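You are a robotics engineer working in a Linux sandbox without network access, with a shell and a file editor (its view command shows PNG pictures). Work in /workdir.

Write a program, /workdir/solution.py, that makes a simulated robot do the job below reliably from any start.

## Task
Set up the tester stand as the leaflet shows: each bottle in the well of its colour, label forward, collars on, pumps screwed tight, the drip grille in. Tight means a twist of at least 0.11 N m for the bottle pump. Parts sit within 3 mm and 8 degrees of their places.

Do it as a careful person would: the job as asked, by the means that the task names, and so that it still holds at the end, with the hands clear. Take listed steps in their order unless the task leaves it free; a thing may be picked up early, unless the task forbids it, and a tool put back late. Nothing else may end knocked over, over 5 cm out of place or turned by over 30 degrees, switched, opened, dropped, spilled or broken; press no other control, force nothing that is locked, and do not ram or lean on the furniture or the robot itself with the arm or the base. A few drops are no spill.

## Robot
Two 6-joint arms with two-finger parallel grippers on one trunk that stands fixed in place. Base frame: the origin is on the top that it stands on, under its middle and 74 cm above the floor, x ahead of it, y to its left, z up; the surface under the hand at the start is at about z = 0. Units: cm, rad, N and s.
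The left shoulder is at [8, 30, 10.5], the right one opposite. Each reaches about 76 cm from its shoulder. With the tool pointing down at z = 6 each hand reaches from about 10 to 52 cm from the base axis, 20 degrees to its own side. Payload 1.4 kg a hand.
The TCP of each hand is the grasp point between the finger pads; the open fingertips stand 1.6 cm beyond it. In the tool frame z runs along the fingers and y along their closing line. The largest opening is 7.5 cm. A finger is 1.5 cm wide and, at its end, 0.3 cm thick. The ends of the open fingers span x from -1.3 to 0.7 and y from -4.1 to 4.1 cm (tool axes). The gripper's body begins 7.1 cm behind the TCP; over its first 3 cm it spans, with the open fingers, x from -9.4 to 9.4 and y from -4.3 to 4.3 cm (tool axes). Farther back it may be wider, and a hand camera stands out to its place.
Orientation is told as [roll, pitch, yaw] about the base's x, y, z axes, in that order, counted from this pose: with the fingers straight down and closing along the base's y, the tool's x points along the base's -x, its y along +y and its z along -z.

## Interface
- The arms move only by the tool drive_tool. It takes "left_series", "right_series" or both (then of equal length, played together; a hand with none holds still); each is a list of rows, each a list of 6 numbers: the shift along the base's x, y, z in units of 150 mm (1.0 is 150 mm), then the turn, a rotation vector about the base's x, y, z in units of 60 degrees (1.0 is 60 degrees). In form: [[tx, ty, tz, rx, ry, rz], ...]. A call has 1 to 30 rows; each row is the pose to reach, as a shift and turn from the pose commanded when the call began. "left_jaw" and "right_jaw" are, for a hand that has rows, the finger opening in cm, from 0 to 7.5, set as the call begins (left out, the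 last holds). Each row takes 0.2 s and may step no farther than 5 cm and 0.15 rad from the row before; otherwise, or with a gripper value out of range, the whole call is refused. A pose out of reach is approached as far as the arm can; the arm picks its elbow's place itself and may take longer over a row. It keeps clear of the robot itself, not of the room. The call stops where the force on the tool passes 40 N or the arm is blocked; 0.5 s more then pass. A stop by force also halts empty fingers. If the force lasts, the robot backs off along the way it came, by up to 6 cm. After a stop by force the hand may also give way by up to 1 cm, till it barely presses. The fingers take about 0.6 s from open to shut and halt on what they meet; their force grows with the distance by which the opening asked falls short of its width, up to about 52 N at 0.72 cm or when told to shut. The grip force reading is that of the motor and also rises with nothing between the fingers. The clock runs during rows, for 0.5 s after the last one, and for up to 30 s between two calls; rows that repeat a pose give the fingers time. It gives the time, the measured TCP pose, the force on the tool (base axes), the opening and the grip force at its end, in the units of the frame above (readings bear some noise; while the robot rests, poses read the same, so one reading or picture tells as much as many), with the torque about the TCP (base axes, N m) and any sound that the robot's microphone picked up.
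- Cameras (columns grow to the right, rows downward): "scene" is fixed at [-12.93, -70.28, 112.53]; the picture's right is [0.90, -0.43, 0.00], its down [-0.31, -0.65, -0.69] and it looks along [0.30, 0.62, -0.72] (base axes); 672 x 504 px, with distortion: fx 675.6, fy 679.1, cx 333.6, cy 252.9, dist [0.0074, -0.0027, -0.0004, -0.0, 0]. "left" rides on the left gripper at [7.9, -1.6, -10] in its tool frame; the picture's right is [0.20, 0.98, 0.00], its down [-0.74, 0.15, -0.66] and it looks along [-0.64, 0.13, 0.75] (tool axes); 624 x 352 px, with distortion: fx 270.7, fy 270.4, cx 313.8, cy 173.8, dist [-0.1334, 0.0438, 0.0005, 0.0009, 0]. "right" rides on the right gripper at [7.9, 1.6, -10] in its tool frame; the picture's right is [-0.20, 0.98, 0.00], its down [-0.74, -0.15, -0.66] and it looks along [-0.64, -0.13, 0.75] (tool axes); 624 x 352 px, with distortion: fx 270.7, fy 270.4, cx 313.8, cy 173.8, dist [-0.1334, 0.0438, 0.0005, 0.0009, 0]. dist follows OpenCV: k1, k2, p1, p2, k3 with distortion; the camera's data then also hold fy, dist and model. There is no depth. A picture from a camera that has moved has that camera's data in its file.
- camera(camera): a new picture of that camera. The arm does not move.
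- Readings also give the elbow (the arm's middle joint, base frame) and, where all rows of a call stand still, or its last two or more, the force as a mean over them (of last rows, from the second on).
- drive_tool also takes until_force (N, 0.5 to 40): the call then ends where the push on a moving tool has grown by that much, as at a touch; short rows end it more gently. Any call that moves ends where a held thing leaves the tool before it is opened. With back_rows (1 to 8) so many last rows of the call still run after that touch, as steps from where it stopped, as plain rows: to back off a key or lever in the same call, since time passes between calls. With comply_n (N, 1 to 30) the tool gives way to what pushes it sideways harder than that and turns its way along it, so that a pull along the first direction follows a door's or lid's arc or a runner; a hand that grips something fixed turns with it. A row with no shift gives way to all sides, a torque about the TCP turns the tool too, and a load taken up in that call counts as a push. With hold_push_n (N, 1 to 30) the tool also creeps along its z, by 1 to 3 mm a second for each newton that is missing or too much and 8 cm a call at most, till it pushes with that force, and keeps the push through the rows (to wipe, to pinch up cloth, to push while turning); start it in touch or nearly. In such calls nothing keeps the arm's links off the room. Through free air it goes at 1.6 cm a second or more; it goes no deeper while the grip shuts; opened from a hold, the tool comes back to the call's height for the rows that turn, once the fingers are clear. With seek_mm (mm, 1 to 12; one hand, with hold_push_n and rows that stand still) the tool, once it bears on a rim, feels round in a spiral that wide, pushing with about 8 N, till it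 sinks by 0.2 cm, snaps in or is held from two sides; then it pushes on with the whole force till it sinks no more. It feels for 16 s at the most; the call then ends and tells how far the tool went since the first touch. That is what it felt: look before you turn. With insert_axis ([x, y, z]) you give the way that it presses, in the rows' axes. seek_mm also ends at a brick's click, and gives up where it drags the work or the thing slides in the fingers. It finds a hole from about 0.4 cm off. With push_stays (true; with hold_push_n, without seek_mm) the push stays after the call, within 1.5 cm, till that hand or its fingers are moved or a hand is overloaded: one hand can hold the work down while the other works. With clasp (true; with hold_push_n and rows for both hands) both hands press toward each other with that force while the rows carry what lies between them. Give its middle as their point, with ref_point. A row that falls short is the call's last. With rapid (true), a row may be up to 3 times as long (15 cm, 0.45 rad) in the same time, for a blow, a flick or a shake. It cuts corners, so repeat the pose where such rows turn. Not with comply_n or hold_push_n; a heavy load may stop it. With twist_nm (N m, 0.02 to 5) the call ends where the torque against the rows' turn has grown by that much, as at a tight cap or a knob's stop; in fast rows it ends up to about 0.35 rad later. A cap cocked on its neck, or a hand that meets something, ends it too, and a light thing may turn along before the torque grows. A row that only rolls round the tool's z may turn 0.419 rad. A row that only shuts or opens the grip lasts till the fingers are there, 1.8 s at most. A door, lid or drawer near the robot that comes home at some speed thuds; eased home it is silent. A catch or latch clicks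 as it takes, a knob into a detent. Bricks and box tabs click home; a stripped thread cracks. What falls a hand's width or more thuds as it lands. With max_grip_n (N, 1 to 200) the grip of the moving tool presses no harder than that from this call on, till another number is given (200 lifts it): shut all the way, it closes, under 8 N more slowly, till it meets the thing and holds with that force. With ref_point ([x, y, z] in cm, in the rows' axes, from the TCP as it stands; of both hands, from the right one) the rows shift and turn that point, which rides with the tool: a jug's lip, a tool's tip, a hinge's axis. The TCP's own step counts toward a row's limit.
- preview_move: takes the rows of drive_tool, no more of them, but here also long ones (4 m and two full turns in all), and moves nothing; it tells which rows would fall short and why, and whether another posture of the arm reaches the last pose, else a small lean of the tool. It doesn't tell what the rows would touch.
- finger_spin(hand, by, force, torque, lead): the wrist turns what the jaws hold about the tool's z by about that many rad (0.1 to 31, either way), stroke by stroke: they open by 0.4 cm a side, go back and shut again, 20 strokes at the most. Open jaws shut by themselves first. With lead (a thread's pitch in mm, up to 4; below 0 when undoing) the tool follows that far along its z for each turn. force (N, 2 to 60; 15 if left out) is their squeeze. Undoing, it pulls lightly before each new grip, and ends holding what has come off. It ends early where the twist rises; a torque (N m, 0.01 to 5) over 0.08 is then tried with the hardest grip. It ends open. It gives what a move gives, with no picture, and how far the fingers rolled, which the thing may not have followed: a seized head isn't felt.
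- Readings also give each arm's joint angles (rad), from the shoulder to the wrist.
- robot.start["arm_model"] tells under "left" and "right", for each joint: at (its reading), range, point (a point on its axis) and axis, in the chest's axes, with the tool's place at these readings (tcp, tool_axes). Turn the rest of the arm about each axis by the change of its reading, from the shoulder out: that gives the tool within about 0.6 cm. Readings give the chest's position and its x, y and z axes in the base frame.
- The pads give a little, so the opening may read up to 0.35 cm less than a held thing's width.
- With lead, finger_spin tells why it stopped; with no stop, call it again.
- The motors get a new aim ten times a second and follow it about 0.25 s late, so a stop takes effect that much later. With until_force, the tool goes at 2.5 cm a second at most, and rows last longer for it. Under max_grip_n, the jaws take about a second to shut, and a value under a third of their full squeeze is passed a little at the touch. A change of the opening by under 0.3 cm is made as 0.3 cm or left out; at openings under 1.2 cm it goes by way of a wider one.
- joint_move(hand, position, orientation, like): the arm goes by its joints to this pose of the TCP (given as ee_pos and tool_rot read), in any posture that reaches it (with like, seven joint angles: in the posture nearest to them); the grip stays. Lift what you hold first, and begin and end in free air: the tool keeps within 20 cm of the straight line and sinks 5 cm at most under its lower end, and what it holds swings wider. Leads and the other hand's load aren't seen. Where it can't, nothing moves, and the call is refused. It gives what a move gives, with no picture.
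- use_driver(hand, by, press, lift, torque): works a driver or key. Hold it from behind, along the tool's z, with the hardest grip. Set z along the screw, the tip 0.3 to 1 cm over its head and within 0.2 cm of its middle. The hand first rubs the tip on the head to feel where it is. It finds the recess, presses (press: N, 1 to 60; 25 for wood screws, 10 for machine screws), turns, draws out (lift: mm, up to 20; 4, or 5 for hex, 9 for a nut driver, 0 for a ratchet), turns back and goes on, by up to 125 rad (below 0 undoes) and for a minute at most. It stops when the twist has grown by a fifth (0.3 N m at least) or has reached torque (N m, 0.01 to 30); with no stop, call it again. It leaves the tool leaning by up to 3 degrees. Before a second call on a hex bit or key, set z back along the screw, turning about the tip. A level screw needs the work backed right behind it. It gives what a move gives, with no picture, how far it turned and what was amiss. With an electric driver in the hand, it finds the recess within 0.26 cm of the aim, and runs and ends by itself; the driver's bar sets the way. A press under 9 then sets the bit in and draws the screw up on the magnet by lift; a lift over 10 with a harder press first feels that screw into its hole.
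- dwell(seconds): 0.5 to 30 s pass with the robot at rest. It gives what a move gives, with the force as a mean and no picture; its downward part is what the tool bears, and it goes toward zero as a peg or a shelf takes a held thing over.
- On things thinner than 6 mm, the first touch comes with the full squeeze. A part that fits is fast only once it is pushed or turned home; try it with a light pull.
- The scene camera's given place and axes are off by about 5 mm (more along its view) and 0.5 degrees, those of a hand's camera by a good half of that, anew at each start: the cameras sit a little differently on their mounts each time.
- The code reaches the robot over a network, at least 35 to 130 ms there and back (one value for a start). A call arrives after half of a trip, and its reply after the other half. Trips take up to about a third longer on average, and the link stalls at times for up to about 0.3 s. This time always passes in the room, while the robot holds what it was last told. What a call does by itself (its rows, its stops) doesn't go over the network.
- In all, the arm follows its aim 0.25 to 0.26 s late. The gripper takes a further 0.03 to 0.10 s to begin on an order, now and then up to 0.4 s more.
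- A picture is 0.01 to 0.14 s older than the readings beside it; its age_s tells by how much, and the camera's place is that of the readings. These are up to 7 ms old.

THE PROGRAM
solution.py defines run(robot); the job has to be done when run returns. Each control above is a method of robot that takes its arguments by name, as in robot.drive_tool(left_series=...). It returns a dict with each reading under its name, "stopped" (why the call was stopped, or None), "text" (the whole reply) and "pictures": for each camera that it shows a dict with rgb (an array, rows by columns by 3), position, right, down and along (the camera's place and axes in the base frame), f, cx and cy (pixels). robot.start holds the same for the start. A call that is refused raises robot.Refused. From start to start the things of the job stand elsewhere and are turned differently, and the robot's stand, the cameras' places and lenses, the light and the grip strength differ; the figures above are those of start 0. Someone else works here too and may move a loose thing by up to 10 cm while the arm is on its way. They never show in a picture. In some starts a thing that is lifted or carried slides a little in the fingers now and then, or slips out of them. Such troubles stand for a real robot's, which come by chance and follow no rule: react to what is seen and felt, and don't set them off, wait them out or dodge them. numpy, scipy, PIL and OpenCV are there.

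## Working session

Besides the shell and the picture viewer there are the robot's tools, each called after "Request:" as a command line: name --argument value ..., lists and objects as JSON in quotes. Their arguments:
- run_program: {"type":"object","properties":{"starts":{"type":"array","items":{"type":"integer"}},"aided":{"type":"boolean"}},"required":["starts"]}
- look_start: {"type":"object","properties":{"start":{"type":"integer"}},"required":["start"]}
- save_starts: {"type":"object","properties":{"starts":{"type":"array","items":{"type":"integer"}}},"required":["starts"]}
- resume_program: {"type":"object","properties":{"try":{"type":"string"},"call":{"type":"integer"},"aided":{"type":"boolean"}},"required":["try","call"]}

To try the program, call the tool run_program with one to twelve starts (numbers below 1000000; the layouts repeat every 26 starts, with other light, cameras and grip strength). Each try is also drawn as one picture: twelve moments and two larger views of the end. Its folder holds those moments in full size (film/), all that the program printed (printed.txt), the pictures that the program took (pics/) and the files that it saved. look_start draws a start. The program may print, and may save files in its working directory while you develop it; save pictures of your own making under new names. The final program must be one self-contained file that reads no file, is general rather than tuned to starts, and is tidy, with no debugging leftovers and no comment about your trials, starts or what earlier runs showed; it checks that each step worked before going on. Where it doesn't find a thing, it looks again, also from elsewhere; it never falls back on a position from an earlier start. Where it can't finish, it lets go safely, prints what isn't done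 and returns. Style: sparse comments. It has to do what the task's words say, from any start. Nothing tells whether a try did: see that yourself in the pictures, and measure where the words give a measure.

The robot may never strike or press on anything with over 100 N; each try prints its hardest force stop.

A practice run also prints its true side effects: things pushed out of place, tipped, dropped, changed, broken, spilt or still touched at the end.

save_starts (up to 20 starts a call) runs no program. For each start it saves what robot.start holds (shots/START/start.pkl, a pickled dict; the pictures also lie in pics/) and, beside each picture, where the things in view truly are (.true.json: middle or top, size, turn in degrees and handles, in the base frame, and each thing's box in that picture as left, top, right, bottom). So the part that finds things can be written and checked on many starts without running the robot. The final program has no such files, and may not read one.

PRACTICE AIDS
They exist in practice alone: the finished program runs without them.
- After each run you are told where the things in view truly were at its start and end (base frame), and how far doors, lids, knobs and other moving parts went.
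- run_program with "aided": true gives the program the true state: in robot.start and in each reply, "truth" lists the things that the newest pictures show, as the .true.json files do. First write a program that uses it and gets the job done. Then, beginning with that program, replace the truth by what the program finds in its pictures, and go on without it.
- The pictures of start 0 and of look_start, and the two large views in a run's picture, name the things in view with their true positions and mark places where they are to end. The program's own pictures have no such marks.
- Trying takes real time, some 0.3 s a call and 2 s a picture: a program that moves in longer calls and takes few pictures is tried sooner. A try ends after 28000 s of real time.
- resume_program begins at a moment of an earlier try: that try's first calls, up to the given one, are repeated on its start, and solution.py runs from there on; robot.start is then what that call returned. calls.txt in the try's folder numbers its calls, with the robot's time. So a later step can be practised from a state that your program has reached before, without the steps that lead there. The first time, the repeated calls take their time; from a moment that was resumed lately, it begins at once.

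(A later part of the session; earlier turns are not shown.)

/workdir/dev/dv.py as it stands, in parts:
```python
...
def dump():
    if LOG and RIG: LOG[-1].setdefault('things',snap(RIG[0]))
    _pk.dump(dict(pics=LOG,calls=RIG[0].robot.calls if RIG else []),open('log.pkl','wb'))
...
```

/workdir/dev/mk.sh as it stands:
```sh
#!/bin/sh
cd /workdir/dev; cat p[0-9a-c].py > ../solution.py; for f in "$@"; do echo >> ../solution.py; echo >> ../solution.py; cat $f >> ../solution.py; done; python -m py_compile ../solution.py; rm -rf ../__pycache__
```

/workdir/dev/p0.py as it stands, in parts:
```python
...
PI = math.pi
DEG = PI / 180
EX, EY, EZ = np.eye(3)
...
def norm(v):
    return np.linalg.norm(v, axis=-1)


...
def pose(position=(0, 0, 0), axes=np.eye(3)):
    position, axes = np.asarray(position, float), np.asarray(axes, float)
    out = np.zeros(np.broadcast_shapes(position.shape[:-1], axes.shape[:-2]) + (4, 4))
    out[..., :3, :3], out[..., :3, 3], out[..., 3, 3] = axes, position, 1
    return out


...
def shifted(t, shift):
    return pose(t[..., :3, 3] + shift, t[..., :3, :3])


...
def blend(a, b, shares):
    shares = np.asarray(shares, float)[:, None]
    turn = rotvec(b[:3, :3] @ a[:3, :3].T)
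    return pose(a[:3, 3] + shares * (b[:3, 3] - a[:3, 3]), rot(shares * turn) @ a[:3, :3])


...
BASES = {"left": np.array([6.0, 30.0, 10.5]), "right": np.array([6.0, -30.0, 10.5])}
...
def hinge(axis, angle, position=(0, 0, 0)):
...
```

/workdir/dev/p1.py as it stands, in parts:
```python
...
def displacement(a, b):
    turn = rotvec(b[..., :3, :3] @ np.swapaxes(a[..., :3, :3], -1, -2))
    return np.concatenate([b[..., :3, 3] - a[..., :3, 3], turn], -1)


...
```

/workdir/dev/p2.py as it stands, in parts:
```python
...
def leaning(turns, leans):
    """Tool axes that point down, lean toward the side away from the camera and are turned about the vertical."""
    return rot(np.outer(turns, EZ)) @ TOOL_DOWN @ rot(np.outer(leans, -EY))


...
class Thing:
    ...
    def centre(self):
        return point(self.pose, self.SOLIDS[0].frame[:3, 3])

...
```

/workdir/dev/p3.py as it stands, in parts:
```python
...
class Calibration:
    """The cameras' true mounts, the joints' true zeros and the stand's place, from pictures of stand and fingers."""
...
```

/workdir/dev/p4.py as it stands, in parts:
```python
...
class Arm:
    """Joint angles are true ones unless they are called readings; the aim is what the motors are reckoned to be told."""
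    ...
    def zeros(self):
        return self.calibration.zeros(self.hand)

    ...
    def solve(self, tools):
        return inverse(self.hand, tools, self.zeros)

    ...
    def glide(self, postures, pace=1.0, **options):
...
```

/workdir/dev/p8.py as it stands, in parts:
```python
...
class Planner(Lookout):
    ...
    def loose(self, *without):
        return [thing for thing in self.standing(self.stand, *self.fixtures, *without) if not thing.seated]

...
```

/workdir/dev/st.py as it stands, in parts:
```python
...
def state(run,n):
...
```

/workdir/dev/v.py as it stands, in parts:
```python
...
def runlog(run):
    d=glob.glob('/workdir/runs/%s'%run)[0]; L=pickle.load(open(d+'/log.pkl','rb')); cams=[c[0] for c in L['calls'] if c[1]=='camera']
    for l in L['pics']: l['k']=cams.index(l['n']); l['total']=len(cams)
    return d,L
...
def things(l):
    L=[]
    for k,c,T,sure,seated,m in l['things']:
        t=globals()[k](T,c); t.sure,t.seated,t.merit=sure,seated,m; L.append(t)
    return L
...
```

```bash
cd /workdir/dev; python - <<'E'
from st import *
r,d,L,l=state('020_start5',288)
for t in r.loose():
    if isinstance(t,(Bottle,Pump)): print(t,t.centre.round(1),t.sure,'%.1f'%t.merit,'tilt %.0f'%(t.tilt/DEG),t.pose[:3,2].round(2))
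print([(x['centre'],x['yaw'],x['tilt']) for x in l['truth'] if 'pump' in x['name'] or 'pink' in x['name']])
d,L=runlog('020_start16')
for l in L['pics']:
    if 337<l['n']<420: print(l['n'],l['cam'][0],'%.0f'%norm(l['pose'][:3,3]-(79,13.6,5)),[(t.centre.round(),t.sure,round(t.merit,1),round(t.tilt,1)) for t in things(l) if t.colour=='orange'])
E
python v.py 020_start5 1.2 251 256 260 266
```

```text
pump [14.5 -6.4  1.2] True 6.8 tilt 96 [-0.94  0.34 -0.1 ]
pump [ 21.5 -17.    2.2] False 1.5 tilt 91 [ 0.95  0.3  -0.01]
pump [50.3 26.6  1.4] True 5.4 tilt 94 [ 0.22 -0.97 -0.07]
pump [ 46.9 -23.1   1. ] True 8.2 tilt 94 [ 0.56  0.83 -0.07]
pink bottle [ 20.  -16.4   1.8] False 1.5 tilt 90 [ 0.73 -0.68  0.  ]
pump [ 25.8 -22.7   1.7] False 5.0 tilt 93 [ 0.99 -0.16 -0.05]
pump [ 36.7 -12.4   1.9] False 0.2 tilt 78 [-0.82  0.53  0.21]
pump [36.8 17.7  5.2] False 0.6 tilt 81 [-0.57 -0.8   0.15]
pump [36.   8.3  5.5] False 0.5 tilt 79 [-0.59  0.79  0.19]
pump [34.7 78.1  1.4] False 0.3 tilt 112 [ 0.68  0.64 -0.37]
pump [16.8 77.5  2.3] False 0.3 tilt 112 [-0.62  0.69 -0.38]
pump [56.1 71.8  0.6] False 0.2 tilt 104 [ 0.55  0.8  -0.23]
pump [ 29.8 -15.1   2.1] False 0.3 tilt 100 [ 0.05  0.98 -0.17]
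[([21.1, -17.0, 1.8], 49.0, 90), ([45.5, -23.6, 1.5], 137.0, 93), ([24.1, -21.3, 1.6], 78.0, 94), ([49.1, 30.0, 1.6], 4.0, 94), ([16.6, -8.2, 1.6], -120.0, 94)]
339 l 37 [(array([79., 14.,  5.]), np.False_, 2.5, np.float64(0.0))]
341 l 31 [(array([79., 14.,  4.]), False, 1.5, np.float64(0.0))]
343 l 31 [(array([79., 14.,  4.]), False, 0.4, np.float64(0.0))]
345 l 42 [(array([79., 15.,  4.]), np.False_, 4.1, np.float64(0.0))]
347 l 61 [(array([79., 15.,  4.]), np.False_, 4.1, np.float64(0.0))]
349 l 65 [(array([79., 15.,  4.]), np.False_, 4.1, np.float64(0.0))]
351 l 78 [(array([79., 15.,  4.]), np.False_, 4.1, np.float64(0.0))]
353 l 35 [(array([79., 15.,  4.]), np.False_, 1.2, np.float64(0.0))]
355 l 54 [(array([79., 15.,  4.]), np.False_, 1.2, np.float64(0.0))]
357 l 78 [(array([79., 15.,  4.]), np.False_, 1.2, np.float64(0.0))]
359 l 46 [(array([79., 15.,  4.]), np.False_, 1.2, np.float64(0.0))]
361 l 48 [(array([79., 15.,  4.]), np.False_, 1.2, np.float64(0.0))]
363 l 50 [(array([79., 15.,  4.]), np.False_, 1.2, np.float64(0.0))]
365 s 193 [(array([79., 12.,  4.]), np.False_, 2.1, np.float64(0.6))]
367 l 44 [(array([79., 15.,  4.]), np.False_, 5.7, np.float64(0.0))]
369 l 44 [(array([79., 15.,  4.]), np.False_, 5.7, np.float64(0.0))]
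371 l 72 [(array([79., 15.,  4.]), np.False_, 5.7, np.float64(0.0))]
373 l 70 [(array([79., 15.,  4.]), np.False_, 5.7, np.float64(0.0))]
376 r 71 [(array([79., 15.,  4.]), np.False_, 5.7, np.float64(0.0))]
379 l 49 [(array([79., 15.,  4.]), np.False_, 5.7, np.float64(0.0))]
381 l 58 [(array([79., 15.,  4.]), np.False_, 5.7, np.float64(0.0))]
383 l 79 [(array([79., 15.,  4.]), np.False_, 5.7, np.float64(0.0))]
385 l 53 [(array([79., 15.,  4.]), np.False_, 5.7, np.float64(0.0))]
387 l 43 [(array([80., 14.,  4.]), np.False_, 4.6, np.float64(0.0))]
389 l 92 [(array([80., 14.,  4.]), np.False_, 4.6, np.float64(0.0))]
391 l 43 [(array([80., 14.,  4.]), np.False_, 4.6, np.float64(0.0))]
393 l 58 [(array([80., 14.,  4.]), np.False_, 4.6, np.float64(0.0))]
395 l 79 [(array([80., 14.,  4.]), np.False_, 4.6, np.float64(0.0))]
397 l 46 [(array([80., 14.,  4.]), np.False_, 4.6, np.float64(0.0))]
399 l 48 [(array([80., 14.,  4.]), np.False_, 4.6, np.float64(0.0))]
401 l 50 [(array([80., 14.,  4.]), np.False_, 4.6, np.float64(0.0))]
403 s 193 [(array([80., 14.,  4.]), np.False_, 4.6, np.float64(0.0))]
405 l 48 [(array([79., 14.,  4.]), np.False_, 5.4, np.float64(0.0))]
407 l 62 [(array([79., 14.,  4.]), np.False_, 5.4, np.float64(0.0))]
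409 l 58 [(array([79., 14.,  4.]), np.False_, 5.4, np.float64(0.0))]
411 l 86 [(array([79., 14.,  4.]), np.False_, 5.4, np.float64(0.0))]
414 r 73 [(array([79., 14.,  4.]), np.False_, 5.4, np.float64(0.0))]
417 l 44 [(array([79., 14.,  4.]), np.False_, 5.4, np.float64(0.0))]
419 l 44 [(array([79., 14.,  4.]), np.False_, 5.4, np.float64(0.0))]
```

View /tmp/a.png

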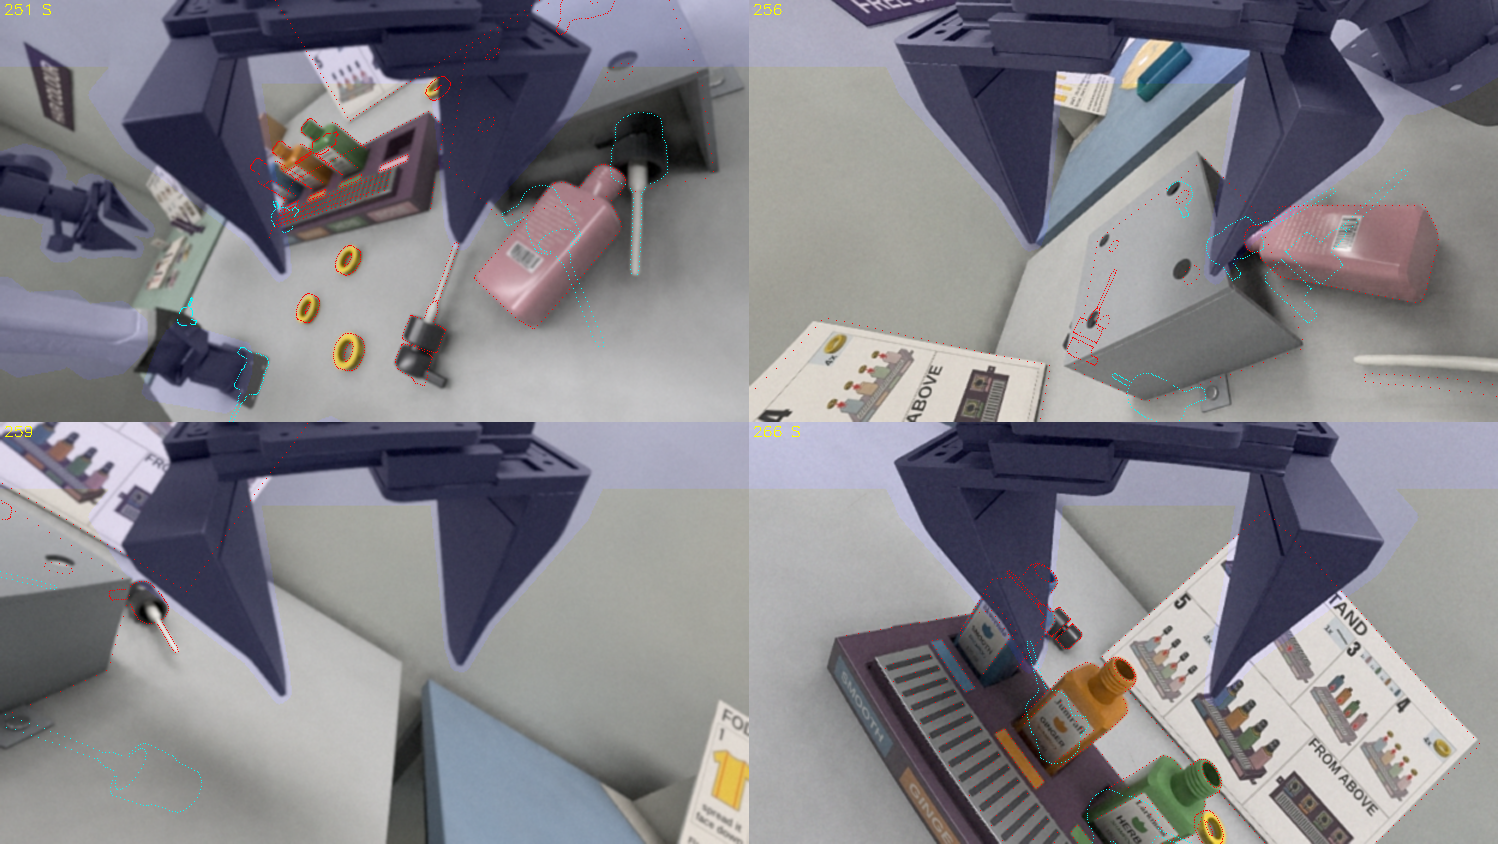

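```bash
cd /workdir/dev; cat > e9.py <<'E'
import pickle as _pk
def run(robot):
    cal=Calibration({}); out=[]
    R=Arm(robot,'right',cal); R.glide([R.solve(hinge(2,-.8,BASES['right']*(1,1,0))@pose((25,0,21),leaning([0],[.3])[0]))[0]])
    A=Arm(robot,'left',cal); 
    def test(a,tools):
        rows=displacement(a.shown,tools)/np.repeat([15,PI/3],3)
        o=robot.preview_move(**{a.hand+'_series':rows.tolist()}); return o
    for name,a,c,az,lean,turn,z in (('other',A,BASES['right'],.8,40,-1.9,1.5),('other',A,BASES['right'],1.5,30,-1.5,1.5),('other',A,BASES['right'],1.5,40,-1.5,6.5),('other',A,BASES['right'],.5,30,-1.3,6.5),
        ('mast',A,np.zeros(3),0,0,-1.2,1.5),('mast',A,np.zeros(3),.8,0,-1.5,1.5),('mast',A,np.zeros(3),0,20,-1.3,6.5),('mast',A,np.zeros(3),0,0,-2.6,1.5),
        ('own',A,BASES['left'],0,-20,0,1.5),('own',A,BASES['left'],0,-30,0,1.5),('own',A,BASES['left'],0,-20,1.5,1.5),('own',A,BASES['left'],0,0,1.57,1.5),('own',A,BASES['left'],0,0,0,1.5)):
        rs=np.arange(20,4,-.75); T=pose(c*(1,1,0)+np.c_[rs*np.cos(az),rs*np.sin(az),z+0*rs],leaning([turn],[lean*DEG])[0])
        T=np.r_[blend(a.shown,shifted(T[0],10*EZ),[.33,.66,1]),T]
        o=test(a,T); q,m=a.solve(T[3:]); out.append((name,T,o['text']))
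        print(name,az,lean,turn,z,'my reach to r',rs[m>0].min() if (m>0).any() else None,o['text'][:420].replace('\n',' | '))
    print([k for k in o if k!='text'])
    _pk.dump(out,open('pv.pkl','wb'))
E
./mk.sh e9.py
```

```text
(no output)
```

Request:
run_program --starts '[12]' --aided true

```text
start 12: the program ran to its end; ended at 4 s after 14 calls; force stops 0; side effects: none; picture: runs/021_start12/film.png
truly, at the start (base frame, cm): blue tester bottle middle [26.3, 9.1, 5.7], turned 9.0 degrees; tester collar middle [46.7, -5.6, 0.5], turned -132.0 degrees; orange tester bottle middle [34.1, 16.1, 5.7], turned -2.0 degrees; green tester bottle middle [43.9, 13.7, 5.7], turned -153.0 degrees; tester collar middle [12.8, -52.6, 0.5], turned -56.0 degrees; pink tester bottle middle [14.5, 0.1, 5.7], turned 177.0 degrees; tester collar middle [12.8, -23.3, 0.5], turned 149.0 degrees; drip grille middle [28.8, 36.7, 0.7], turned 64.0 degrees; bottle pump middle [46.9, -28.5, 1.5], turned 163.0 degrees; bottle pump middle [37.5, -32.5, 1.9], turned 101.0 degrees; bottle pump middle [23.0, -27.1, 1.5], turned 153.0 degrees; bottle pump middle [44.6, -36.3, 1.6], turned -138.0 degrees; leaflet middle [65.9, -22.5, 13.3], turned -89.0 degrees; sealed cotton pads carton middle [68.0, 42.0, 4.5], turned -89.0 degrees
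truly, at the end (base frame, cm): blue tester bottle middle [26.3, 9.1, 5.7], turned 9.0 degrees; tester collar middle [46.7, -5.6, 0.5], turned -132.0 degrees; orange tester bottle middle [34.1, 16.1, 5.7], turned -2.0 degrees; green tester bottle middle [43.9, 13.7, 5.7], turned -153.0 degrees; tester collar middle [12.8, -52.6, 0.5], turned -56.0 degrees; pink tester bottle middle [14.5, 0.1, 5.7], turned 177.0 degrees; tester collar middle [12.8, -23.3, 0.5], turned 149.0 degrees; drip grille middle [28.8, 36.7, 0.7], turned 64.0 degrees; bottle pump middle [46.9, -28.5, 1.5], turned 163.0 degrees; bottle pump middle [23.0, -27.1, 1.5], turned 153.0 degrees; bottle pump middle [44.6, -36.3, 1.6], turned -138.0 degrees; sealed cotton pads carton middle [68.0, 42.0, 4.5], turned -89.0 degrees
ch to r 6.5 left hand would fall short: row 3, 16, 17, 18, 19, 20, 21, 22, 23, 24, 25 (row 3: the arm can't take that pose from this posture; short by 0.8 cm and 0.017 rad; no clear posture reaches the last pose from here)
mast 0 0 -1.2 1.5 my reach to r 4.25 left hand would fall short: row 18, 19, 20, 21, 22, 23, 24, 25 (row 18: the arm would meet the robot's body; short by 0.9 cm and 0.0 rad; no clear posture reaches the last pose from here)
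mast 0.8 0 -1.5 1.5 my reach to r 4.25 left hand would fall short: row 14, 15, 16, 17, 18, 19, 20, 21, 22, 23, 24, 25 (row 14: the arm would meet the robot's body; short by 0.6 cm and 0.0 rad; no clear posture reaches the last pose from here)
mast 0 20 -1.3 6.5 my reach to r 4.25 left hand would fall short: row 19, 20, 21, 22, 23, 24, 25 (row 19: the arm would meet the robot's body; short by 0.5 cm and 0.0 rad; no clear posture reaches the last pose from here)
mast 0 0 -2.6 1.5 my reach to r 4.25 left hand would fall short: row 12, 13, 14, 15, 16, 17, 18, 19, 20, 21, 22, 23, 24, 25 (row 12: the arm would meet the robot's body; short by 0.5 cm and 0.0 rad; no clear posture reaches the last pose from here)
own 0 -20 0 1.5 my reach to r 4.25 left hand would fall short: row 15, 16, 17, 18, 19, 20, 21, 22, 23, 24, 25 (row 15: the arm would meet the robot's body; short by 0.8 cm and 0.0 rad; no clear posture reaches the last pose from here)
own 0 -30 0 1.5 my reach to r 4.25 left hand would fall short: row 2, 3, 18, 19, 20, 21, 22, 23, 24, 25 (row 2: joint 4 at its end (1 is at the shoulder); short by 2.2 cm and 0.087 rad; no clear posture reaches the last pose from here; it does with the tool turned by [0.454, 0.0, -0.262] rad about the base axes)
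own 0 -20 1.5 1.5 my reach to r 4.25 left hand would fall short: row 16, 17, 18, 19, 20, 21, 22, 23, 24, 25 (row 16: the arm would meet the robot's body; short by 1.0 cm and 0.0 rad; no clear posture reaches the last pose from here)
own 0 0 1.57 1.5 my reach to r 4.25 left hand would fall short: row 14, 15, 16, 17, 18, 19, 20, 21, 22, 23, 24, 25 (row 14: the arm would meet the robot's body; short by 0.5 cm and 0.0 rad; no clear posture reaches the last pose from here)
own 0 0 0 1.5 my reach to r 4.25 left hand would fall short: row 10, 11, 12, 13, 14, 15, 16, 17, 18, 19, 20, 21, 22, 23, 24, 25 (row 10: the arm would meet the robot's body; short by 1.0 cm and 0.0 rad; no clear posture reaches the last pose from here)
['stopped', 'left hand would fall short', 'truth', 'pictures']
```

```bash
cd /workdir/dev; wc -l p*.py; cat mk.sh; cat p0.py p2.py
```

```text
   191 p0.py
   319 p1.py
   369 p2.py
   118 p3.py
   246 p4.py
   240 p5.py
   187 p6.py
   298 p7.py
   155 p8.py
   183 p9.py
   121 pa.py
   221 pb.py
  2648 total
#!/bin/sh
cd /workdir/dev; cat p[0-9a-c].py > ../solution.py; for f in "$@"; do echo >> ../solution.py; echo >> ../solution.py; cat $f >> ../solution.py; done; python -m py_compile ../solution.py; rm -rf ../__pycache__
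"""Sets up the tester stand: grille, bottles, collars and pumps, in the leaflet's order.

Lengths are in cm, angles in rad; a pose is a 4 x 4 matrix in the base frame.
"""
import contextlib
import itertools
import math
from collections import namedtuple
from functools import cached_property

import cv2
import numpy as np
from scipy import ndimage
from scipy.sparse.csgraph import dijkstra
from scipy.spatial.distance import cdist
from scipy.spatial.transform import Rotation

PI = math.pi
DEG = PI / 180
EX, EY, EZ = np.eye(3)
HANDS = ("left", "right")


# ---------------------------------------------------------------- geometry

def norm(v):
    return np.linalg.norm(v, axis=-1)


def unit(v):
    v = np.asarray(v, float)
    return v / np.maximum(norm(v), 1e-9)[..., None]


def wrap(angle):
    return (angle + PI) % (2 * PI) - PI


def rot(vector):
    return Rotation.from_rotvec(vector).as_matrix()


def rotvec(matrix):
    return Rotation.from_matrix(matrix[..., :3, :3]).as_rotvec()


def pose(position=(0, 0, 0), axes=np.eye(3)):
    position, axes = np.asarray(position, float), np.asarray(axes, float)
    out = np.zeros(np.broadcast_shapes(position.shape[:-1], axes.shape[:-2]) + (4, 4))
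    out[..., :3, :3], out[..., :3, 3], out[..., 3, 3] = axes, position, 1
    return out


def flat(x, y, yaw=0.0, z=0.0):
    return pose((x, y, z), rot(EZ * yaw))


def inv(t):
    back = np.swapaxes(t[..., :3, :3], -1, -2)
    return pose(-(back @ t[..., :3, 3:])[..., 0], back)


def carry(t, points):
    return np.asarray(points, float) @ np.swapaxes(t[..., :3, :3], -1, -2) + t[..., None, :3, 3]


def point(t, p):
    return t[..., :3, :3] @ np.asarray(p, float) + t[..., :3, 3]


def yaw_of(t):
    return math.atan2(t[1, 0], t[0, 0])


def angle_between(a, b):
    return np.arccos(np.clip(np.sum(unit(a) * unit(b), -1), -1, 1))


def axes_from(z, x):
    z = unit(z)
    y = unit(np.cross(z, x))
    return np.stack([np.cross(y, z), y, z + 0 * y], -1)


def shifted(t, shift):
    return pose(t[..., :3, 3] + shift, t[..., :3, :3])


def turned(t, vector, about):
    r = rot(vector)
    return pose(about - r @ np.asarray(about, float), r) @ t


def nudged(t, step):
    """The pose moved by step: a shift and a turn in its own axes."""
    return t @ pose(step[:3], rot(step[3:]))


def step_between(a, b):
    d = inv(a) @ b
    return np.concatenate([d[..., :3, 3], rotvec(d)], -1)


def blend(a, b, shares):
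    shares = np.asarray(shares, float)[:, None]
    turn = rotvec(b[:3, :3] @ a[:3, :3].T)
    return pose(a[:3, 3] + shares * (b[:3, 3] - a[:3, 3]), rot(shares * turn) @ a[:3, :3])


def grid(*axes):
    return np.stack(np.meshgrid(*axes, indexing="ij"), -1).reshape(-1, len(axes)).astype(float)


def circle(radius, z, count=24):
    a = np.arange(count) * 2 * PI / count
    return np.stack([radius * np.cos(a), radius * np.sin(a), z + 0 * a], -1)


# ---------------------------------------------------------------- kinematics

TOOL_DOWN = np.diag([-1.0, 1.0, -1.0])
FLANGE_TO_TOOL = pose((16.63, 0, -4.4), [[0, 0, 1], [0, 1, 0], [-1, 0, 0]])
UPPER_ARM, FOREARM, WRIST = 26.4, (24.5, 6.0), 7.4
BASES = {"left": np.array([6.0, 30.0, 10.5]), "right": np.array([6.0, -30.0, 10.5])}
LOWER = np.array([-2.58, -1.536, 0.035, -1.536, -1.536, -2.059])
UPPER = np.array([2.58, 2.059, 3.054, 1.536, 1.536, 2.059])


def joints_read(hand, angles):
    """Readings as (swing, shoulder, elbow, pitch, side, roll), the same senses for both arms."""
    side = 1 if hand == "right" else -1
    a = angles
    return np.array([side * a[0], a[1], a[3], a[4], side * (PI / 2 - a[5]), side * a[6]])


def hinge(axis, angle, position=(0, 0, 0)):
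    i, j = (axis + 1) % 3, (axis + 2) % 3
    out = np.zeros(np.shape(angle) + (4, 4))
    out[..., i, i] = out[..., j, j] = np.cos(angle)
    out[..., j, i], out[..., i, j] = np.sin(angle), -np.sin(angle)
    out[..., axis, axis] = out[..., 3, 3] = 1
    out[..., :3, 3] = position
    return out


def links(hand, q):
    """The poses of the six links and of the tool."""
    q = np.moveaxis(np.asarray(q, float), -1, 0)
    out = [hinge(2, q[0], BASES[hand])]
    for step in (hinge(1, q[1], (2, 0, 0)), hinge(1, q[2] - PI / 2, (0, 0, UPPER_ARM)),
                 hinge(1, q[3], (FOREARM[0], 0, FOREARM[1])), hinge(2, q[4], (WRIST, 0, 0)),
                 hinge(0, q[5]), FLANGE_TO_TOOL):
        out.append(out[-1] @ step)
    return out


def forward(hand, q):
    return links(hand, q)[-1]


def inverse(hand, tool, zeros=0.0):
    """Joint angles for tool poses, and how far they stay inside their ranges (below 0: out of reach)."""
    flange = tool @ inv(FLANGE_TO_TOOL)
    w = flange[..., :3, 3] - BASES[hand]
    swing = np.arctan2(w[..., 1], w[..., 0])
    r = (hinge(2, -swing) @ flange)[..., :3, :3]
    side = np.arcsin(np.clip(r[..., 1, 0], -1, 1))
    pitch = np.arctan2(-r[..., 2, 0], r[..., 0, 0])
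    roll = np.arctan2(-r[..., 1, 2], r[..., 1, 1])
    out = np.hypot(w[..., 0], w[..., 1]) - 2 - WRIST * np.cos(pitch)
    up = w[..., 2] + WRIST * np.sin(pitch)
    fore, crook = math.hypot(*FOREARM), math.atan2(FOREARM[1], FOREARM[0])
    cosine = (out ** 2 + up ** 2 - UPPER_ARM ** 2 - fore ** 2) / (2 * UPPER_ARM * fore)
    bend = np.arccos(np.clip(cosine, -1, 1))
    shoulder = np.arctan2(out, up) - np.arctan2(fore * np.sin(bend), UPPER_ARM + fore * np.cos(bend))
    elbow = bend + crook
    q = np.stack([swing, shoulder, elbow, pitch - shoulder - elbow + PI / 2, side, roll], -1)
    return q, np.minimum(slack(q - zeros), 0.5 * (bend - 0.35))


def slack(q):
    return np.minimum(q - LOWER, UPPER - q).min(-1)


def jacobian(hand, q):
    """The tool's step in its own axes for a small turn of each joint."""
    frames = links(hand, q)
    tool = frames[-1]
    axes = np.array([f[:3, i] for f, i in zip(frames, (2, 1, 1, 1, 2, 0))])
    levers = tool[:3, 3] - np.array([f[:3, 3] for f in frames[:6]])
    return np.vstack([(np.cross(axes, levers) @ tool[:3, :3]).T, (axes @ tool[:3, :3]).T])


# ---------------------------------------------------------------- the things

Solid = namedtuple("Solid", "frame half radius")


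def block(x, y, low, high, radius=0.0, at=np.eye(4)):
    """An upright box with half sizes x and y, its upright edges rounded."""
    return Solid(at @ pose((0, 0, (low + high) / 2)), np.array([x, y, (high - low) / 2]), radius)


def drum(radius, low, high, at=np.eye(4)):
    return block(radius, radius, low, high, radius, at)


def rim(x, y, radius, z, count=24):
    a = (np.arange(count) + 0.5) * 2 * PI / count
    way = np.c_[np.cos(a), np.sin(a)]
    return np.c_[np.sign(way) * (x - radius, y - radius) + radius * way, z + 0 * a]


def octagon(x, y, z, chamfer=0.46):
    return np.r_[grid([-x, x], [chamfer - y, y - chamfer], [z]), grid([chamfer - x, x - chamfer], [-y, y], [z])]


def corners(solid):
    (x, y, z), count = solid.half, 12 if solid.radius else 4
    return carry(solid.frame, np.r_[rim(x, y, solid.radius, -z, count), rim(x, y, solid.radius, z, count)])


# the heights over the seat at which a part meets an opening and at which it is surely in, and the play that it has there
Gate = namedtuple("Gate", "entry inside play")
Grips = namedtuple("Grips", "tool width opening cost")
PADS = np.array([0.05, 0, 0.72])


def leaning(turns, leans):
    """Tool axes that point down, lean toward the side away from the camera and are turned about the vertical."""
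    return rot(np.outer(turns, EZ)) @ TOOL_DOWN @ rot(np.outer(leans, -EY))


def pinching(axes, x, tip):
    """Tool poses with the fingertips' pads over (x, 0) and their lowest corner at the height tip."""
    position = -axes @ (0.05, 0, 1.1) + np.outer(x, EX)
    position[:, 2] = tip - (axes[:, 2] @ np.transpose([(-0.45, 0, 1.55), (0.6, 0, 1.6), (-1.3, 0, 0.3)])).min(1)
    return pose(position, axes)


def with_openings(tool, width, cost):
    width = width + np.zeros(len(tool))
    return Grips(np.r_[tool, tool], np.r_[width, width], np.r_[width + 2.4, width + 1.1], np.r_[cost, cost + 1.5])


class Thing:
    """A part goes to its seat through GATES and is let go at the height RELEASE over it; the open hand stands BACK from it.

    It counts as seated if it then seems no more than ASTRAY beside its seat and PROUD above it.
    """

    SOLIDS, GATES, MARGIN, RELEASE, BACK, SQUEEZE = (), (), 0.0, -0.3, 4.5, 45
    SPREAD, FINEST, ASTRAY, PROUD = (2.0, 2.0, 0.2, 0.012, 0.012, 0.4), 99, 0.5, 0.45

    def __init__(self, place, colour=None):
        self.pose, self.colour = place, colour
        self.spread, self.merit, self.views = np.diag(np.square(self.SPREAD)), 0.0, []
        self.sure, self.seated, self.failures, self.label, self.tried = False, False, 0, 0.0, []

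    def __str__(self):
        return " ".join(filter(None, (self.colour, type(self).__name__.lower())))

    def solids(self, place=None):
        return [s._replace(frame=(self.pose if place is None else place) @ s.frame) for s in self.SOLIDS]

    def variants(self, place):
        """Other poses that look much the same."""
        return []

    def odds(self, place):
        """How natural it is for the thing to rest like that."""
        return 1.0

    def resting(self):
        """Its pose when it is put down on the origin."""
        return np.eye(4)

    def laid_down(self):
        """Its pose when it is put down on the origin just as it is tilted."""
        return pose(-(self.skin @ self.pose[2, :3]).min() * EZ, self.pose[:3, :3])

    def seat_costs(self, tools):
        """How unfit each grip is for putting the thing in its seat."""
        return np.zeros(len(tools))

    @property
    def centre(self):
        return point(self.pose, self.SOLIDS[0].frame[:3, 3])

    @property
    def hover(self):
        return self.GATES[0].entry + 1.2

    @property
    def daring(self):
        """How much of the margin round the hand is given up for a thing that has proved hard to take."""
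        return 0.2 * np.clip(self.failures - 1, 0, 4)

    @property
    def tilt(self):
        return angle_between(self.pose[:3, 2], EZ)

    @cached_property
    def skin(self):
        """Points all over the thing, in its own frame."""
        points = []
        for s in self.SOLIDS:
            if s.radius:
                levels = np.linspace(-s.half[2], s.half[2], 2 + int(s.half[2]))
                local = np.concatenate([rim(*s.half[:2], s.radius, z, 8 if s.radius > 0.5 else 2) for z in levels])
            else:
                local = grid(*[np.linspace(-h, h, 2 + int(h / 1.2)) for h in s.half])
            points.append(carry(s.frame, local))
        return np.concatenate(points)


class Stand(Thing):
    """Its x runs along it to the right and its y to the back."""

    LENGTH, DEPTH, TOP = 16.4, 6.25, 3.2
    WELLS = grid((np.arange(4) - 1.5) * 8.2, [2.76], [0.8])
    TROUGH = np.array([0, -3.5, 2.6])
    TAGS = grid(WELLS[:, 0], [-0.375], [TOP + 0.04])
    SOLIDS = block(LENGTH, DEPTH, 0, TOP), block(LENGTH + 2.2, 1.4, 0, 0.4)
    colours = ("tag",) * 4

    def draw(self, edges):
        def free(points):
            return (points[:, 2] > self.TOP - 0.01) | ((np.abs(points[:, 1]) > 2) & (points[:, 1] > 0.01 - self.DEPTH))

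        edges.outline(corners(self.SOLIDS[0]), "purple", 0.7, keep=free)
        for tag, paint in zip(self.TAGS, self.colours):
            edges.outline(tag + grid([-2.3, 2.3], [-0.445, 0.445], [0]), paint)


class Rack(Thing):
    BESIDE_STAND = flat(32.0, -1.45)
    SOLIDS, MARGIN = (block(7.1, 7.1, 0, 7.9), block(9.4, 1.4, 0, 0.4)), 0.2

    def draw(self, edges):
        edges.outline(corners(self.SOLIDS[0]), "shade", 0.9)
        for hole in grid([-4.23, 4.23], [-4.23, 4.23], [0]):
            edges.outline(circle(0.68, 7.9, 12) + hole, "shade", 0.4, weight=1.5)


class Leaflet(Thing):
    FACE = pose((0, -9.65, 0), rot(-28 * DEG * EX))
    SOLIDS, MARGIN = (block(21, 2.5, 0, 30, at=FACE @ pose((0, 2.5, 0))), block(21, 9.65, 0, 0.3)), 0.7

    def draw(self, edges):
        edges.outline(carry(self.FACE, grid([-21, 21], [0], [0.2, 29.9])), "shine", 1.0)


class Wall(Thing):
    SOLIDS = (block(150, 20, 0, 100, at=pose((0, 20, 0))),)


class Cartons(Thing):
    """The back corner of the table, where stock is kept."""

    BESIDE_STAND = flat(-55, 33.5)
    SOLIDS, MARGIN = (block(16, 7, 0, 9.5),), 1.0


class Bottle(Thing):
    """It stands on its origin, with the label toward -y."""

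    SHOULDER, MOUTH, GATES, BACK = 9.0, 11.4, (Gate(2.4, 0.2, 0.3),), 6.5
    SOLIDS = block(2.3, 1.8, 0, SHOULDER, 0.55), drum(1.1, SHOULDER, MOUTH)
    BODY = np.r_[octagon(2.26, 1.75, 0), octagon(2.26, 1.75, 8.63), octagon(2.0, 1.5, SHOULDER - 0.03)]
    NECK = np.r_[circle(1.04, SHOULDER), circle(1.04, 10.2)]
    THREAD = np.r_[circle(1.08, 10.2), circle(1.08, 11.2), circle(0.93, MOUTH)]
    LABEL = grid([-1.7, 1.7], [-1.75], [2.52, 7.92])

    def draw(self, edges):
        paint, facing = "any " + self.colour, unit(edges.eye - np.outer([5, self.SHOULDER, self.MOUTH], EZ))

        def plain(points):
            return ((points[:, 2] > 2.8) | (not self.seated)) & ((points[:, 2] < 8.9) | (abs(facing[1, 2] - 0.15) > 0.15))

        edges.outline(self.BODY, paint, 0.35, behind=[self.NECK, self.THREAD], keep=plain)
        edges.outline(self.THREAD, paint, 0.2, behind=[self.BODY, self.NECK])
        edges.outline(self.NECK, paint, 0.2, behind=[self.BODY, self.THREAD])
        if facing[0, 1] < -0.3:
            edges.outline(self.LABEL, paint, 0.5, hole=True, keep=plain)
        if facing[2, 2] > 0.3 and norm(edges.eye) < 60:
            edges.outline(circle(0.8, self.MOUTH), "shade", 0.25)

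    def variants(self, place):
        return [place @ flat(0, 0, yaw) for yaw in np.arange(1, 10) * PI / 5]

    def odds(self, place):
        return 1.0 if place[2, 2] > 0.99 else 0.8

    def grips(self):
        widest = 135 if self.tilt > 1.2 else 90
        turn, lean = grid(np.arange(4) * PI / 2, np.arange(-widest, widest + 1, 9) * DEG).T
        narrow = np.abs(np.sin(turn)) < 0.5
        body = with_openings(pose((0, 0, 6.5), leaning(turn, lean)), np.where(narrow, 3.6, 4.6),
                             np.minimum(2 * (lean - 0.35) ** 2, 7) + 0.4 * narrow)
        turn, lean = grid(np.arange(18) * PI / 9, np.array([66, 80]) * DEG).T
        axes = leaning(turn, lean)
        neck = with_openings(pose(10.4 * EZ - axes @ PADS, axes), 2.2, 4 + 0 * turn)
        return Grips(*map(np.concatenate, zip(body, neck)))


class Collar(Thing):
    SOLIDS, GATES, RELEASE = (drum(1.8, 0, 1),), (Gate(2.4, 1.55, 0.2),), 0.25
    SPREAD = (1.5, 1.5, 0.2, 0.02, 0.02, 0.01)
    OUTSIDE, BORE = np.r_[circle(1.79, 0, 32), circle(1.79, 1, 32)], (circle(1.2, 0, 32), circle(1.2, 1, 32))

    def draw(self, edges):
        edges.outline(self.OUTSIDE, "any yellow", 0.25)
        for ring, other in (self.BORE, self.BORE[::-1]):
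            edges.outline(ring, "any yellow", 0.25, inside=[other], hole=True)

    def grips(self):
        turn, lean = grid(np.arange(24) * PI / 12, np.arange(-30, 41, 10) * DEG).T
        return with_openings(pinching(leaning(turn, lean), 0 * turn, 0.1), 3.5, 3.5 * lean ** 2)


class Grille(Thing):
    TOP, SLOTS, GATES = 1.4, np.arange(-13.0, 14), (Gate(0.6, -0.3, 0.22),)
    SPREAD, FINEST, PROUD = (0.3, 0.3, 0.3, 0.012, 0.012, 0.03), 2, 0.33
    SOLIDS = (block(14, 1.8, 0, TOP),)

    def draw(self, edges):
        edges.rectangles(grid(self.SLOTS, [0], [self.TOP]), 0.21, 1.5, "shade")

    def odds(self, place):
        return 1.0 if place[2, 2] > 0.9995 else 0.85

    def grips(self):
        turn, lean, x = grid([0, PI], np.arange(-32, 33, 8) * DEG, [-4, -2, 0, 2, 4]).T
        return with_openings(pinching(leaning(turn, lean), x, 0.65), 3.6, 10 * lean ** 2 + 0.2 * (x - 1.5 * np.cos(turn)) ** 2)


class Pump(Thing):
    """Its origin is under the cap, with the head toward +z and the spout toward +x."""

    TIP, REST, GATES = -7.1, 10.5, (Gate(8.0, 4.8, 0.6), Gate(0.9, -0.2, 0.22))
    THREAD, wound, tight = 730 * DEG, 0.0, False
    SPREAD, ASTRAY, PROUD = (1.2, 1.2, 0.6, 0.14, 0.14, 0.14), 1.1, 1.4
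    SOLIDS = (drum(1.52, 0, 1.85), drum(1.35, 1.85, 4.25), block(0.95, 0.36, 3.35, 4.1, at=pose((2, 0, 0))),
              drum(0.42, -1.6, 0), drum(0.22, TIP, -1.6))
    CAP = np.r_[circle(1.54, 0), circle(1.54, 1.85)]
    HEAD = np.r_[circle(1.35, 2.45), circle(1.35, 3.9), circle(1.05, 4.25)]
    SPOUT = grid([1.2, 2.95], [-0.36, 0.36], [3.35, 4.1])
    HOUSING = np.r_[circle(0.42, 0, 12), circle(0.42, -1.2, 12), circle(0.22, -1.8, 12)]
    TUBE = np.r_[circle(0.22, -2, 12), circle(0.22, TIP + 0.4, 12), circle(0.15, TIP, 12)]

    def draw(self, edges):
        edges.outline(self.CAP, "ink", 0.25, behind=[self.HEAD, self.HOUSING, self.SPOUT])
        edges.outline(self.HEAD, "ink", 0.25, behind=[self.CAP, self.SPOUT])
        edges.outline(self.SPOUT, "ink", 0.2, behind=[self.HEAD, self.CAP])
        if not self.seated:
            paint = "pale" if self.tilt > 0.9 else "grey"
            edges.outline(self.TUBE, paint, 0.3, behind=[self.CAP, self.HEAD, self.HOUSING])
            edges.outline(self.HOUSING, paint, 0.2, behind=[self.CAP, self.HEAD, self.TUBE])
            if unit(edges.eye)[2] < -0.25 and norm(edges.eye) < 25:
                edges.outline(circle(1.2, 0), "shade", 0.25, behind=[self.HOUSING])

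    def variants(self, place):
        return [place @ flat(0, 0, roll) for roll in np.arange(1, 7) * 2 * PI / 7]

    def odds(self, place):
        return 0.82 + 0.18 * math.exp(-0.5 * ((place[2, 3] - 1.65) / 0.5) ** 2 - 0.5 * ((place[2, 2] + 0.06) / 0.12) ** 2)

    def resting(self):
        roll = math.atan2(self.pose[2, 1], self.pose[2, 0]) if self.tilt > 0.5 else PI / 2
        axes = rot(-93 * DEG * EY) @ rot(-math.copysign(min(abs(roll), 1.75), roll) * EZ)
        return pose(1.55 * EZ + axes @ (0, 0, 1.4) * (1, 1, 0), axes)

    def grips(self):
        """By the cap; a pump that lies can also be taken by its tube, to be put down where there is more room."""
        level, lying = math.atan2(self.pose[2, 1], self.pose[2, 0]), self.tilt > 0.5

        def across(rolls, leans, heights):
            side, roll, lean, z = grid([0, PI], np.array(rolls) * DEG, np.array(leans) * DEG, heights).T
            axes = leaning(level + side + roll, lean)
            keep = (axes[:, :2, 2] @ self.pose[2, :2] < 0) | (not lying)
            return pose(np.outer(z, EZ) - axes @ PADS, axes)[keep], roll[keep], lean[keep]

        tool, roll, lean = across(np.arange(-2, 3) * 10 if lying else np.arange(-4, 5) * 20,
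                                  [-102, -90, -78, -64, 46, 55, 64, 73, 82, 91, 102], [0.95])
        end_on = (lean < 0) * np.maximum(1.5, 12 * (lean + 1.65))
        grips = with_openings(tool, 3.04, 14 * roll ** 2 * lying + end_on + 0.5 * (np.abs(lean) - 1.2) ** 2)
        gaps = self.spout_gaps(grips.tool, grips.width)
        grips = grips._replace(cost=grips.cost + 5 * np.maximum(0.6 - gaps, 0))
        grips = Grips(*(column[gaps > 0.33] for column in grips))
        if not lying or not self.failures:
            return grips
        tool, roll, lean = across(np.arange(-3, 4) * 13, [-125, -105, -85, 60, 80, 100, 120], [-3.7, -5.6])
        thin = np.full(len(tool), 0.44)
        tube = tool @ pose(-0.2 * EZ), thin, thin + 1.8, 5 + 4 * roll ** 2 - 0.3 * tool[:, 2, 3]
        return Grips(*map(np.concatenate, zip(grips, tube)))

    def seat_costs(self, tools):
        """Held by its tube it can't be put in, and seen end on only badly."""
        return np.where(point(tools, PADS)[:, 2] < -0.5, np.inf, 8.0 * (np.abs(tools[:, 2, 2]) > 0.47))

    def spout_gaps(self, tools, width):
        """How far the spout is from the fingers' way when they close to that width; tools are in the pump's frame."""
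        x, y, z = carry(inv(tools), grid(np.linspace(1.3, 2.95, 8), [-0.36, 0.36], [3.35, 4.1])).T
        return np.max([width / 2 + 0.25 - np.abs(y), x - 0.8, z - 1.6, 0.78 * (0.81 * z - 1.56 - x)], 0).min(0)


# ---------------------------------------------------------------- the robot's shape

FINGER = np.array([(0.46, 0, 1.6), (0.745, 0.19, 1.35), (0.79, 0.656, -1.41), (0.86, 1.92, -4.6),
                   (-0.47, -0.04, 1.25), (-1.56, -0.05, 0.0), (-3.99, 0.06, -3.0)])
# along a finger: z, its far and near edges in x, its thickness, and the number of balls across it
FINGER_CUTS = ((1.45, -0.5, 0.65, 0.3, 3), (0.8, -1.0, 0.75, 0.36, 3), (0.0, -1.6, 0.8, 0.48, 4),
               (-0.9, -2.3, 0.8, 0.62, 4), (-1.9, -3.1, 0.8, 0.9, 4), (-3.1, -4.1, 0.85, 1.35, 4),
               (-4.5, -5.2, 0.9, 1.9, 4), (-6.0, -7.5, 0.9, 2.4, 4))
LINK_BALLS = {1: [(0, 0, z, 4.2) for z in (8, 14, 20)],
              2: [(3, 0, 3, 6.5)] + [(x, 0, 6, 3.6) for x in (10, 15, 20, 24)],
              3: [(0, 0, 0, 4.5), (7.4, 0, 7, 4), (7.4, 0, 3, 3.6)],
              5: [(0, 0, 0, 3.4), (4, 0, 0, 3.4)]}


def draw_fingers(edges, width):
    for side in (-1, 1):
        ends = (FINGER + (0, width / 2, 0)) * (1, side, 1)
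        for i, j in ((0, 1), (1, 2), (2, 3), (4, 5), (5, 6)):
            z = (ends[i, 2] + ends[j, 2]) / 2
            inner = (-0.3, side * (width / 2 + 0.15), z - 0.5) if i < 4 else (0.7, side * (width / 2 + 0.2), z)
            edges.line(ends[i], ends[j], np.array(inner), "dark", 0.15 if i in (0, 1, 4) else 0.3)


def finger_clouds(width):
    tip = [(0.5, 0, 1.65), (0.8, 0.25, 1.45), (-0.4, 0, 1.5), (-0.4, 0.25, 1.45),
           (0.8, 0, -1.4), (0.8, 0.7, -1.4), (-2.7, 0, -1.4), (-2.7, 0.7, -1.4)]
    root = tip[4:] + [(0.9, 0, -7), (0.9, 2.5, -5.6), (0.9, 2.5, -7), (-7.2, 0, -7), (-7.2, 2.5, -7)]
    return [(np.array(piece) + (0, width / 2, 0)) * (1, side, 1) for piece in (tip, root) for side in (-1, 1)]


def finger_balls(width):
    """Balls (x, y, z, radius) that fill the fingers, in the tool's frame."""
    return np.array([(x, side * (width + thick) / 2, z, thick / 2) for side in (-1, 1)
                     for z, far, near, thick, count in FINGER_CUTS
                     for x in np.linspace(far + thick / 2, near - thick / 2, count)])


def gripper_balls(hand, width):
    balls = [(x, y, -8.4, 1.7) for x in (-7.9, -5.4, -3, -0.6) for y in (-2.9, 0, 2.9)]
    aside = -1.7 if hand == "left" else 1.7
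    balls += [(x, aside * x / 8.6, -11.8, 1.2) for x in (1, 3.5, 6)] + [(8.6, aside, -10.9, 2.0)]
    return np.r_[finger_balls(width), balls]


def moved_balls(frames, balls):
    balls = np.asarray(balls, float)
    centres = carry(frames, balls[:, :3])
    return np.concatenate([centres, np.broadcast_to(balls[:, 3:], centres.shape[:-1] + (1,))], -1)


def arm_balls(hand, q, at_tool):
    frames = links(hand, q)
    return np.concatenate([moved_balls(frames[k], balls) for k, balls in (*LINK_BALLS.items(), (6, at_tool))], -2)
```

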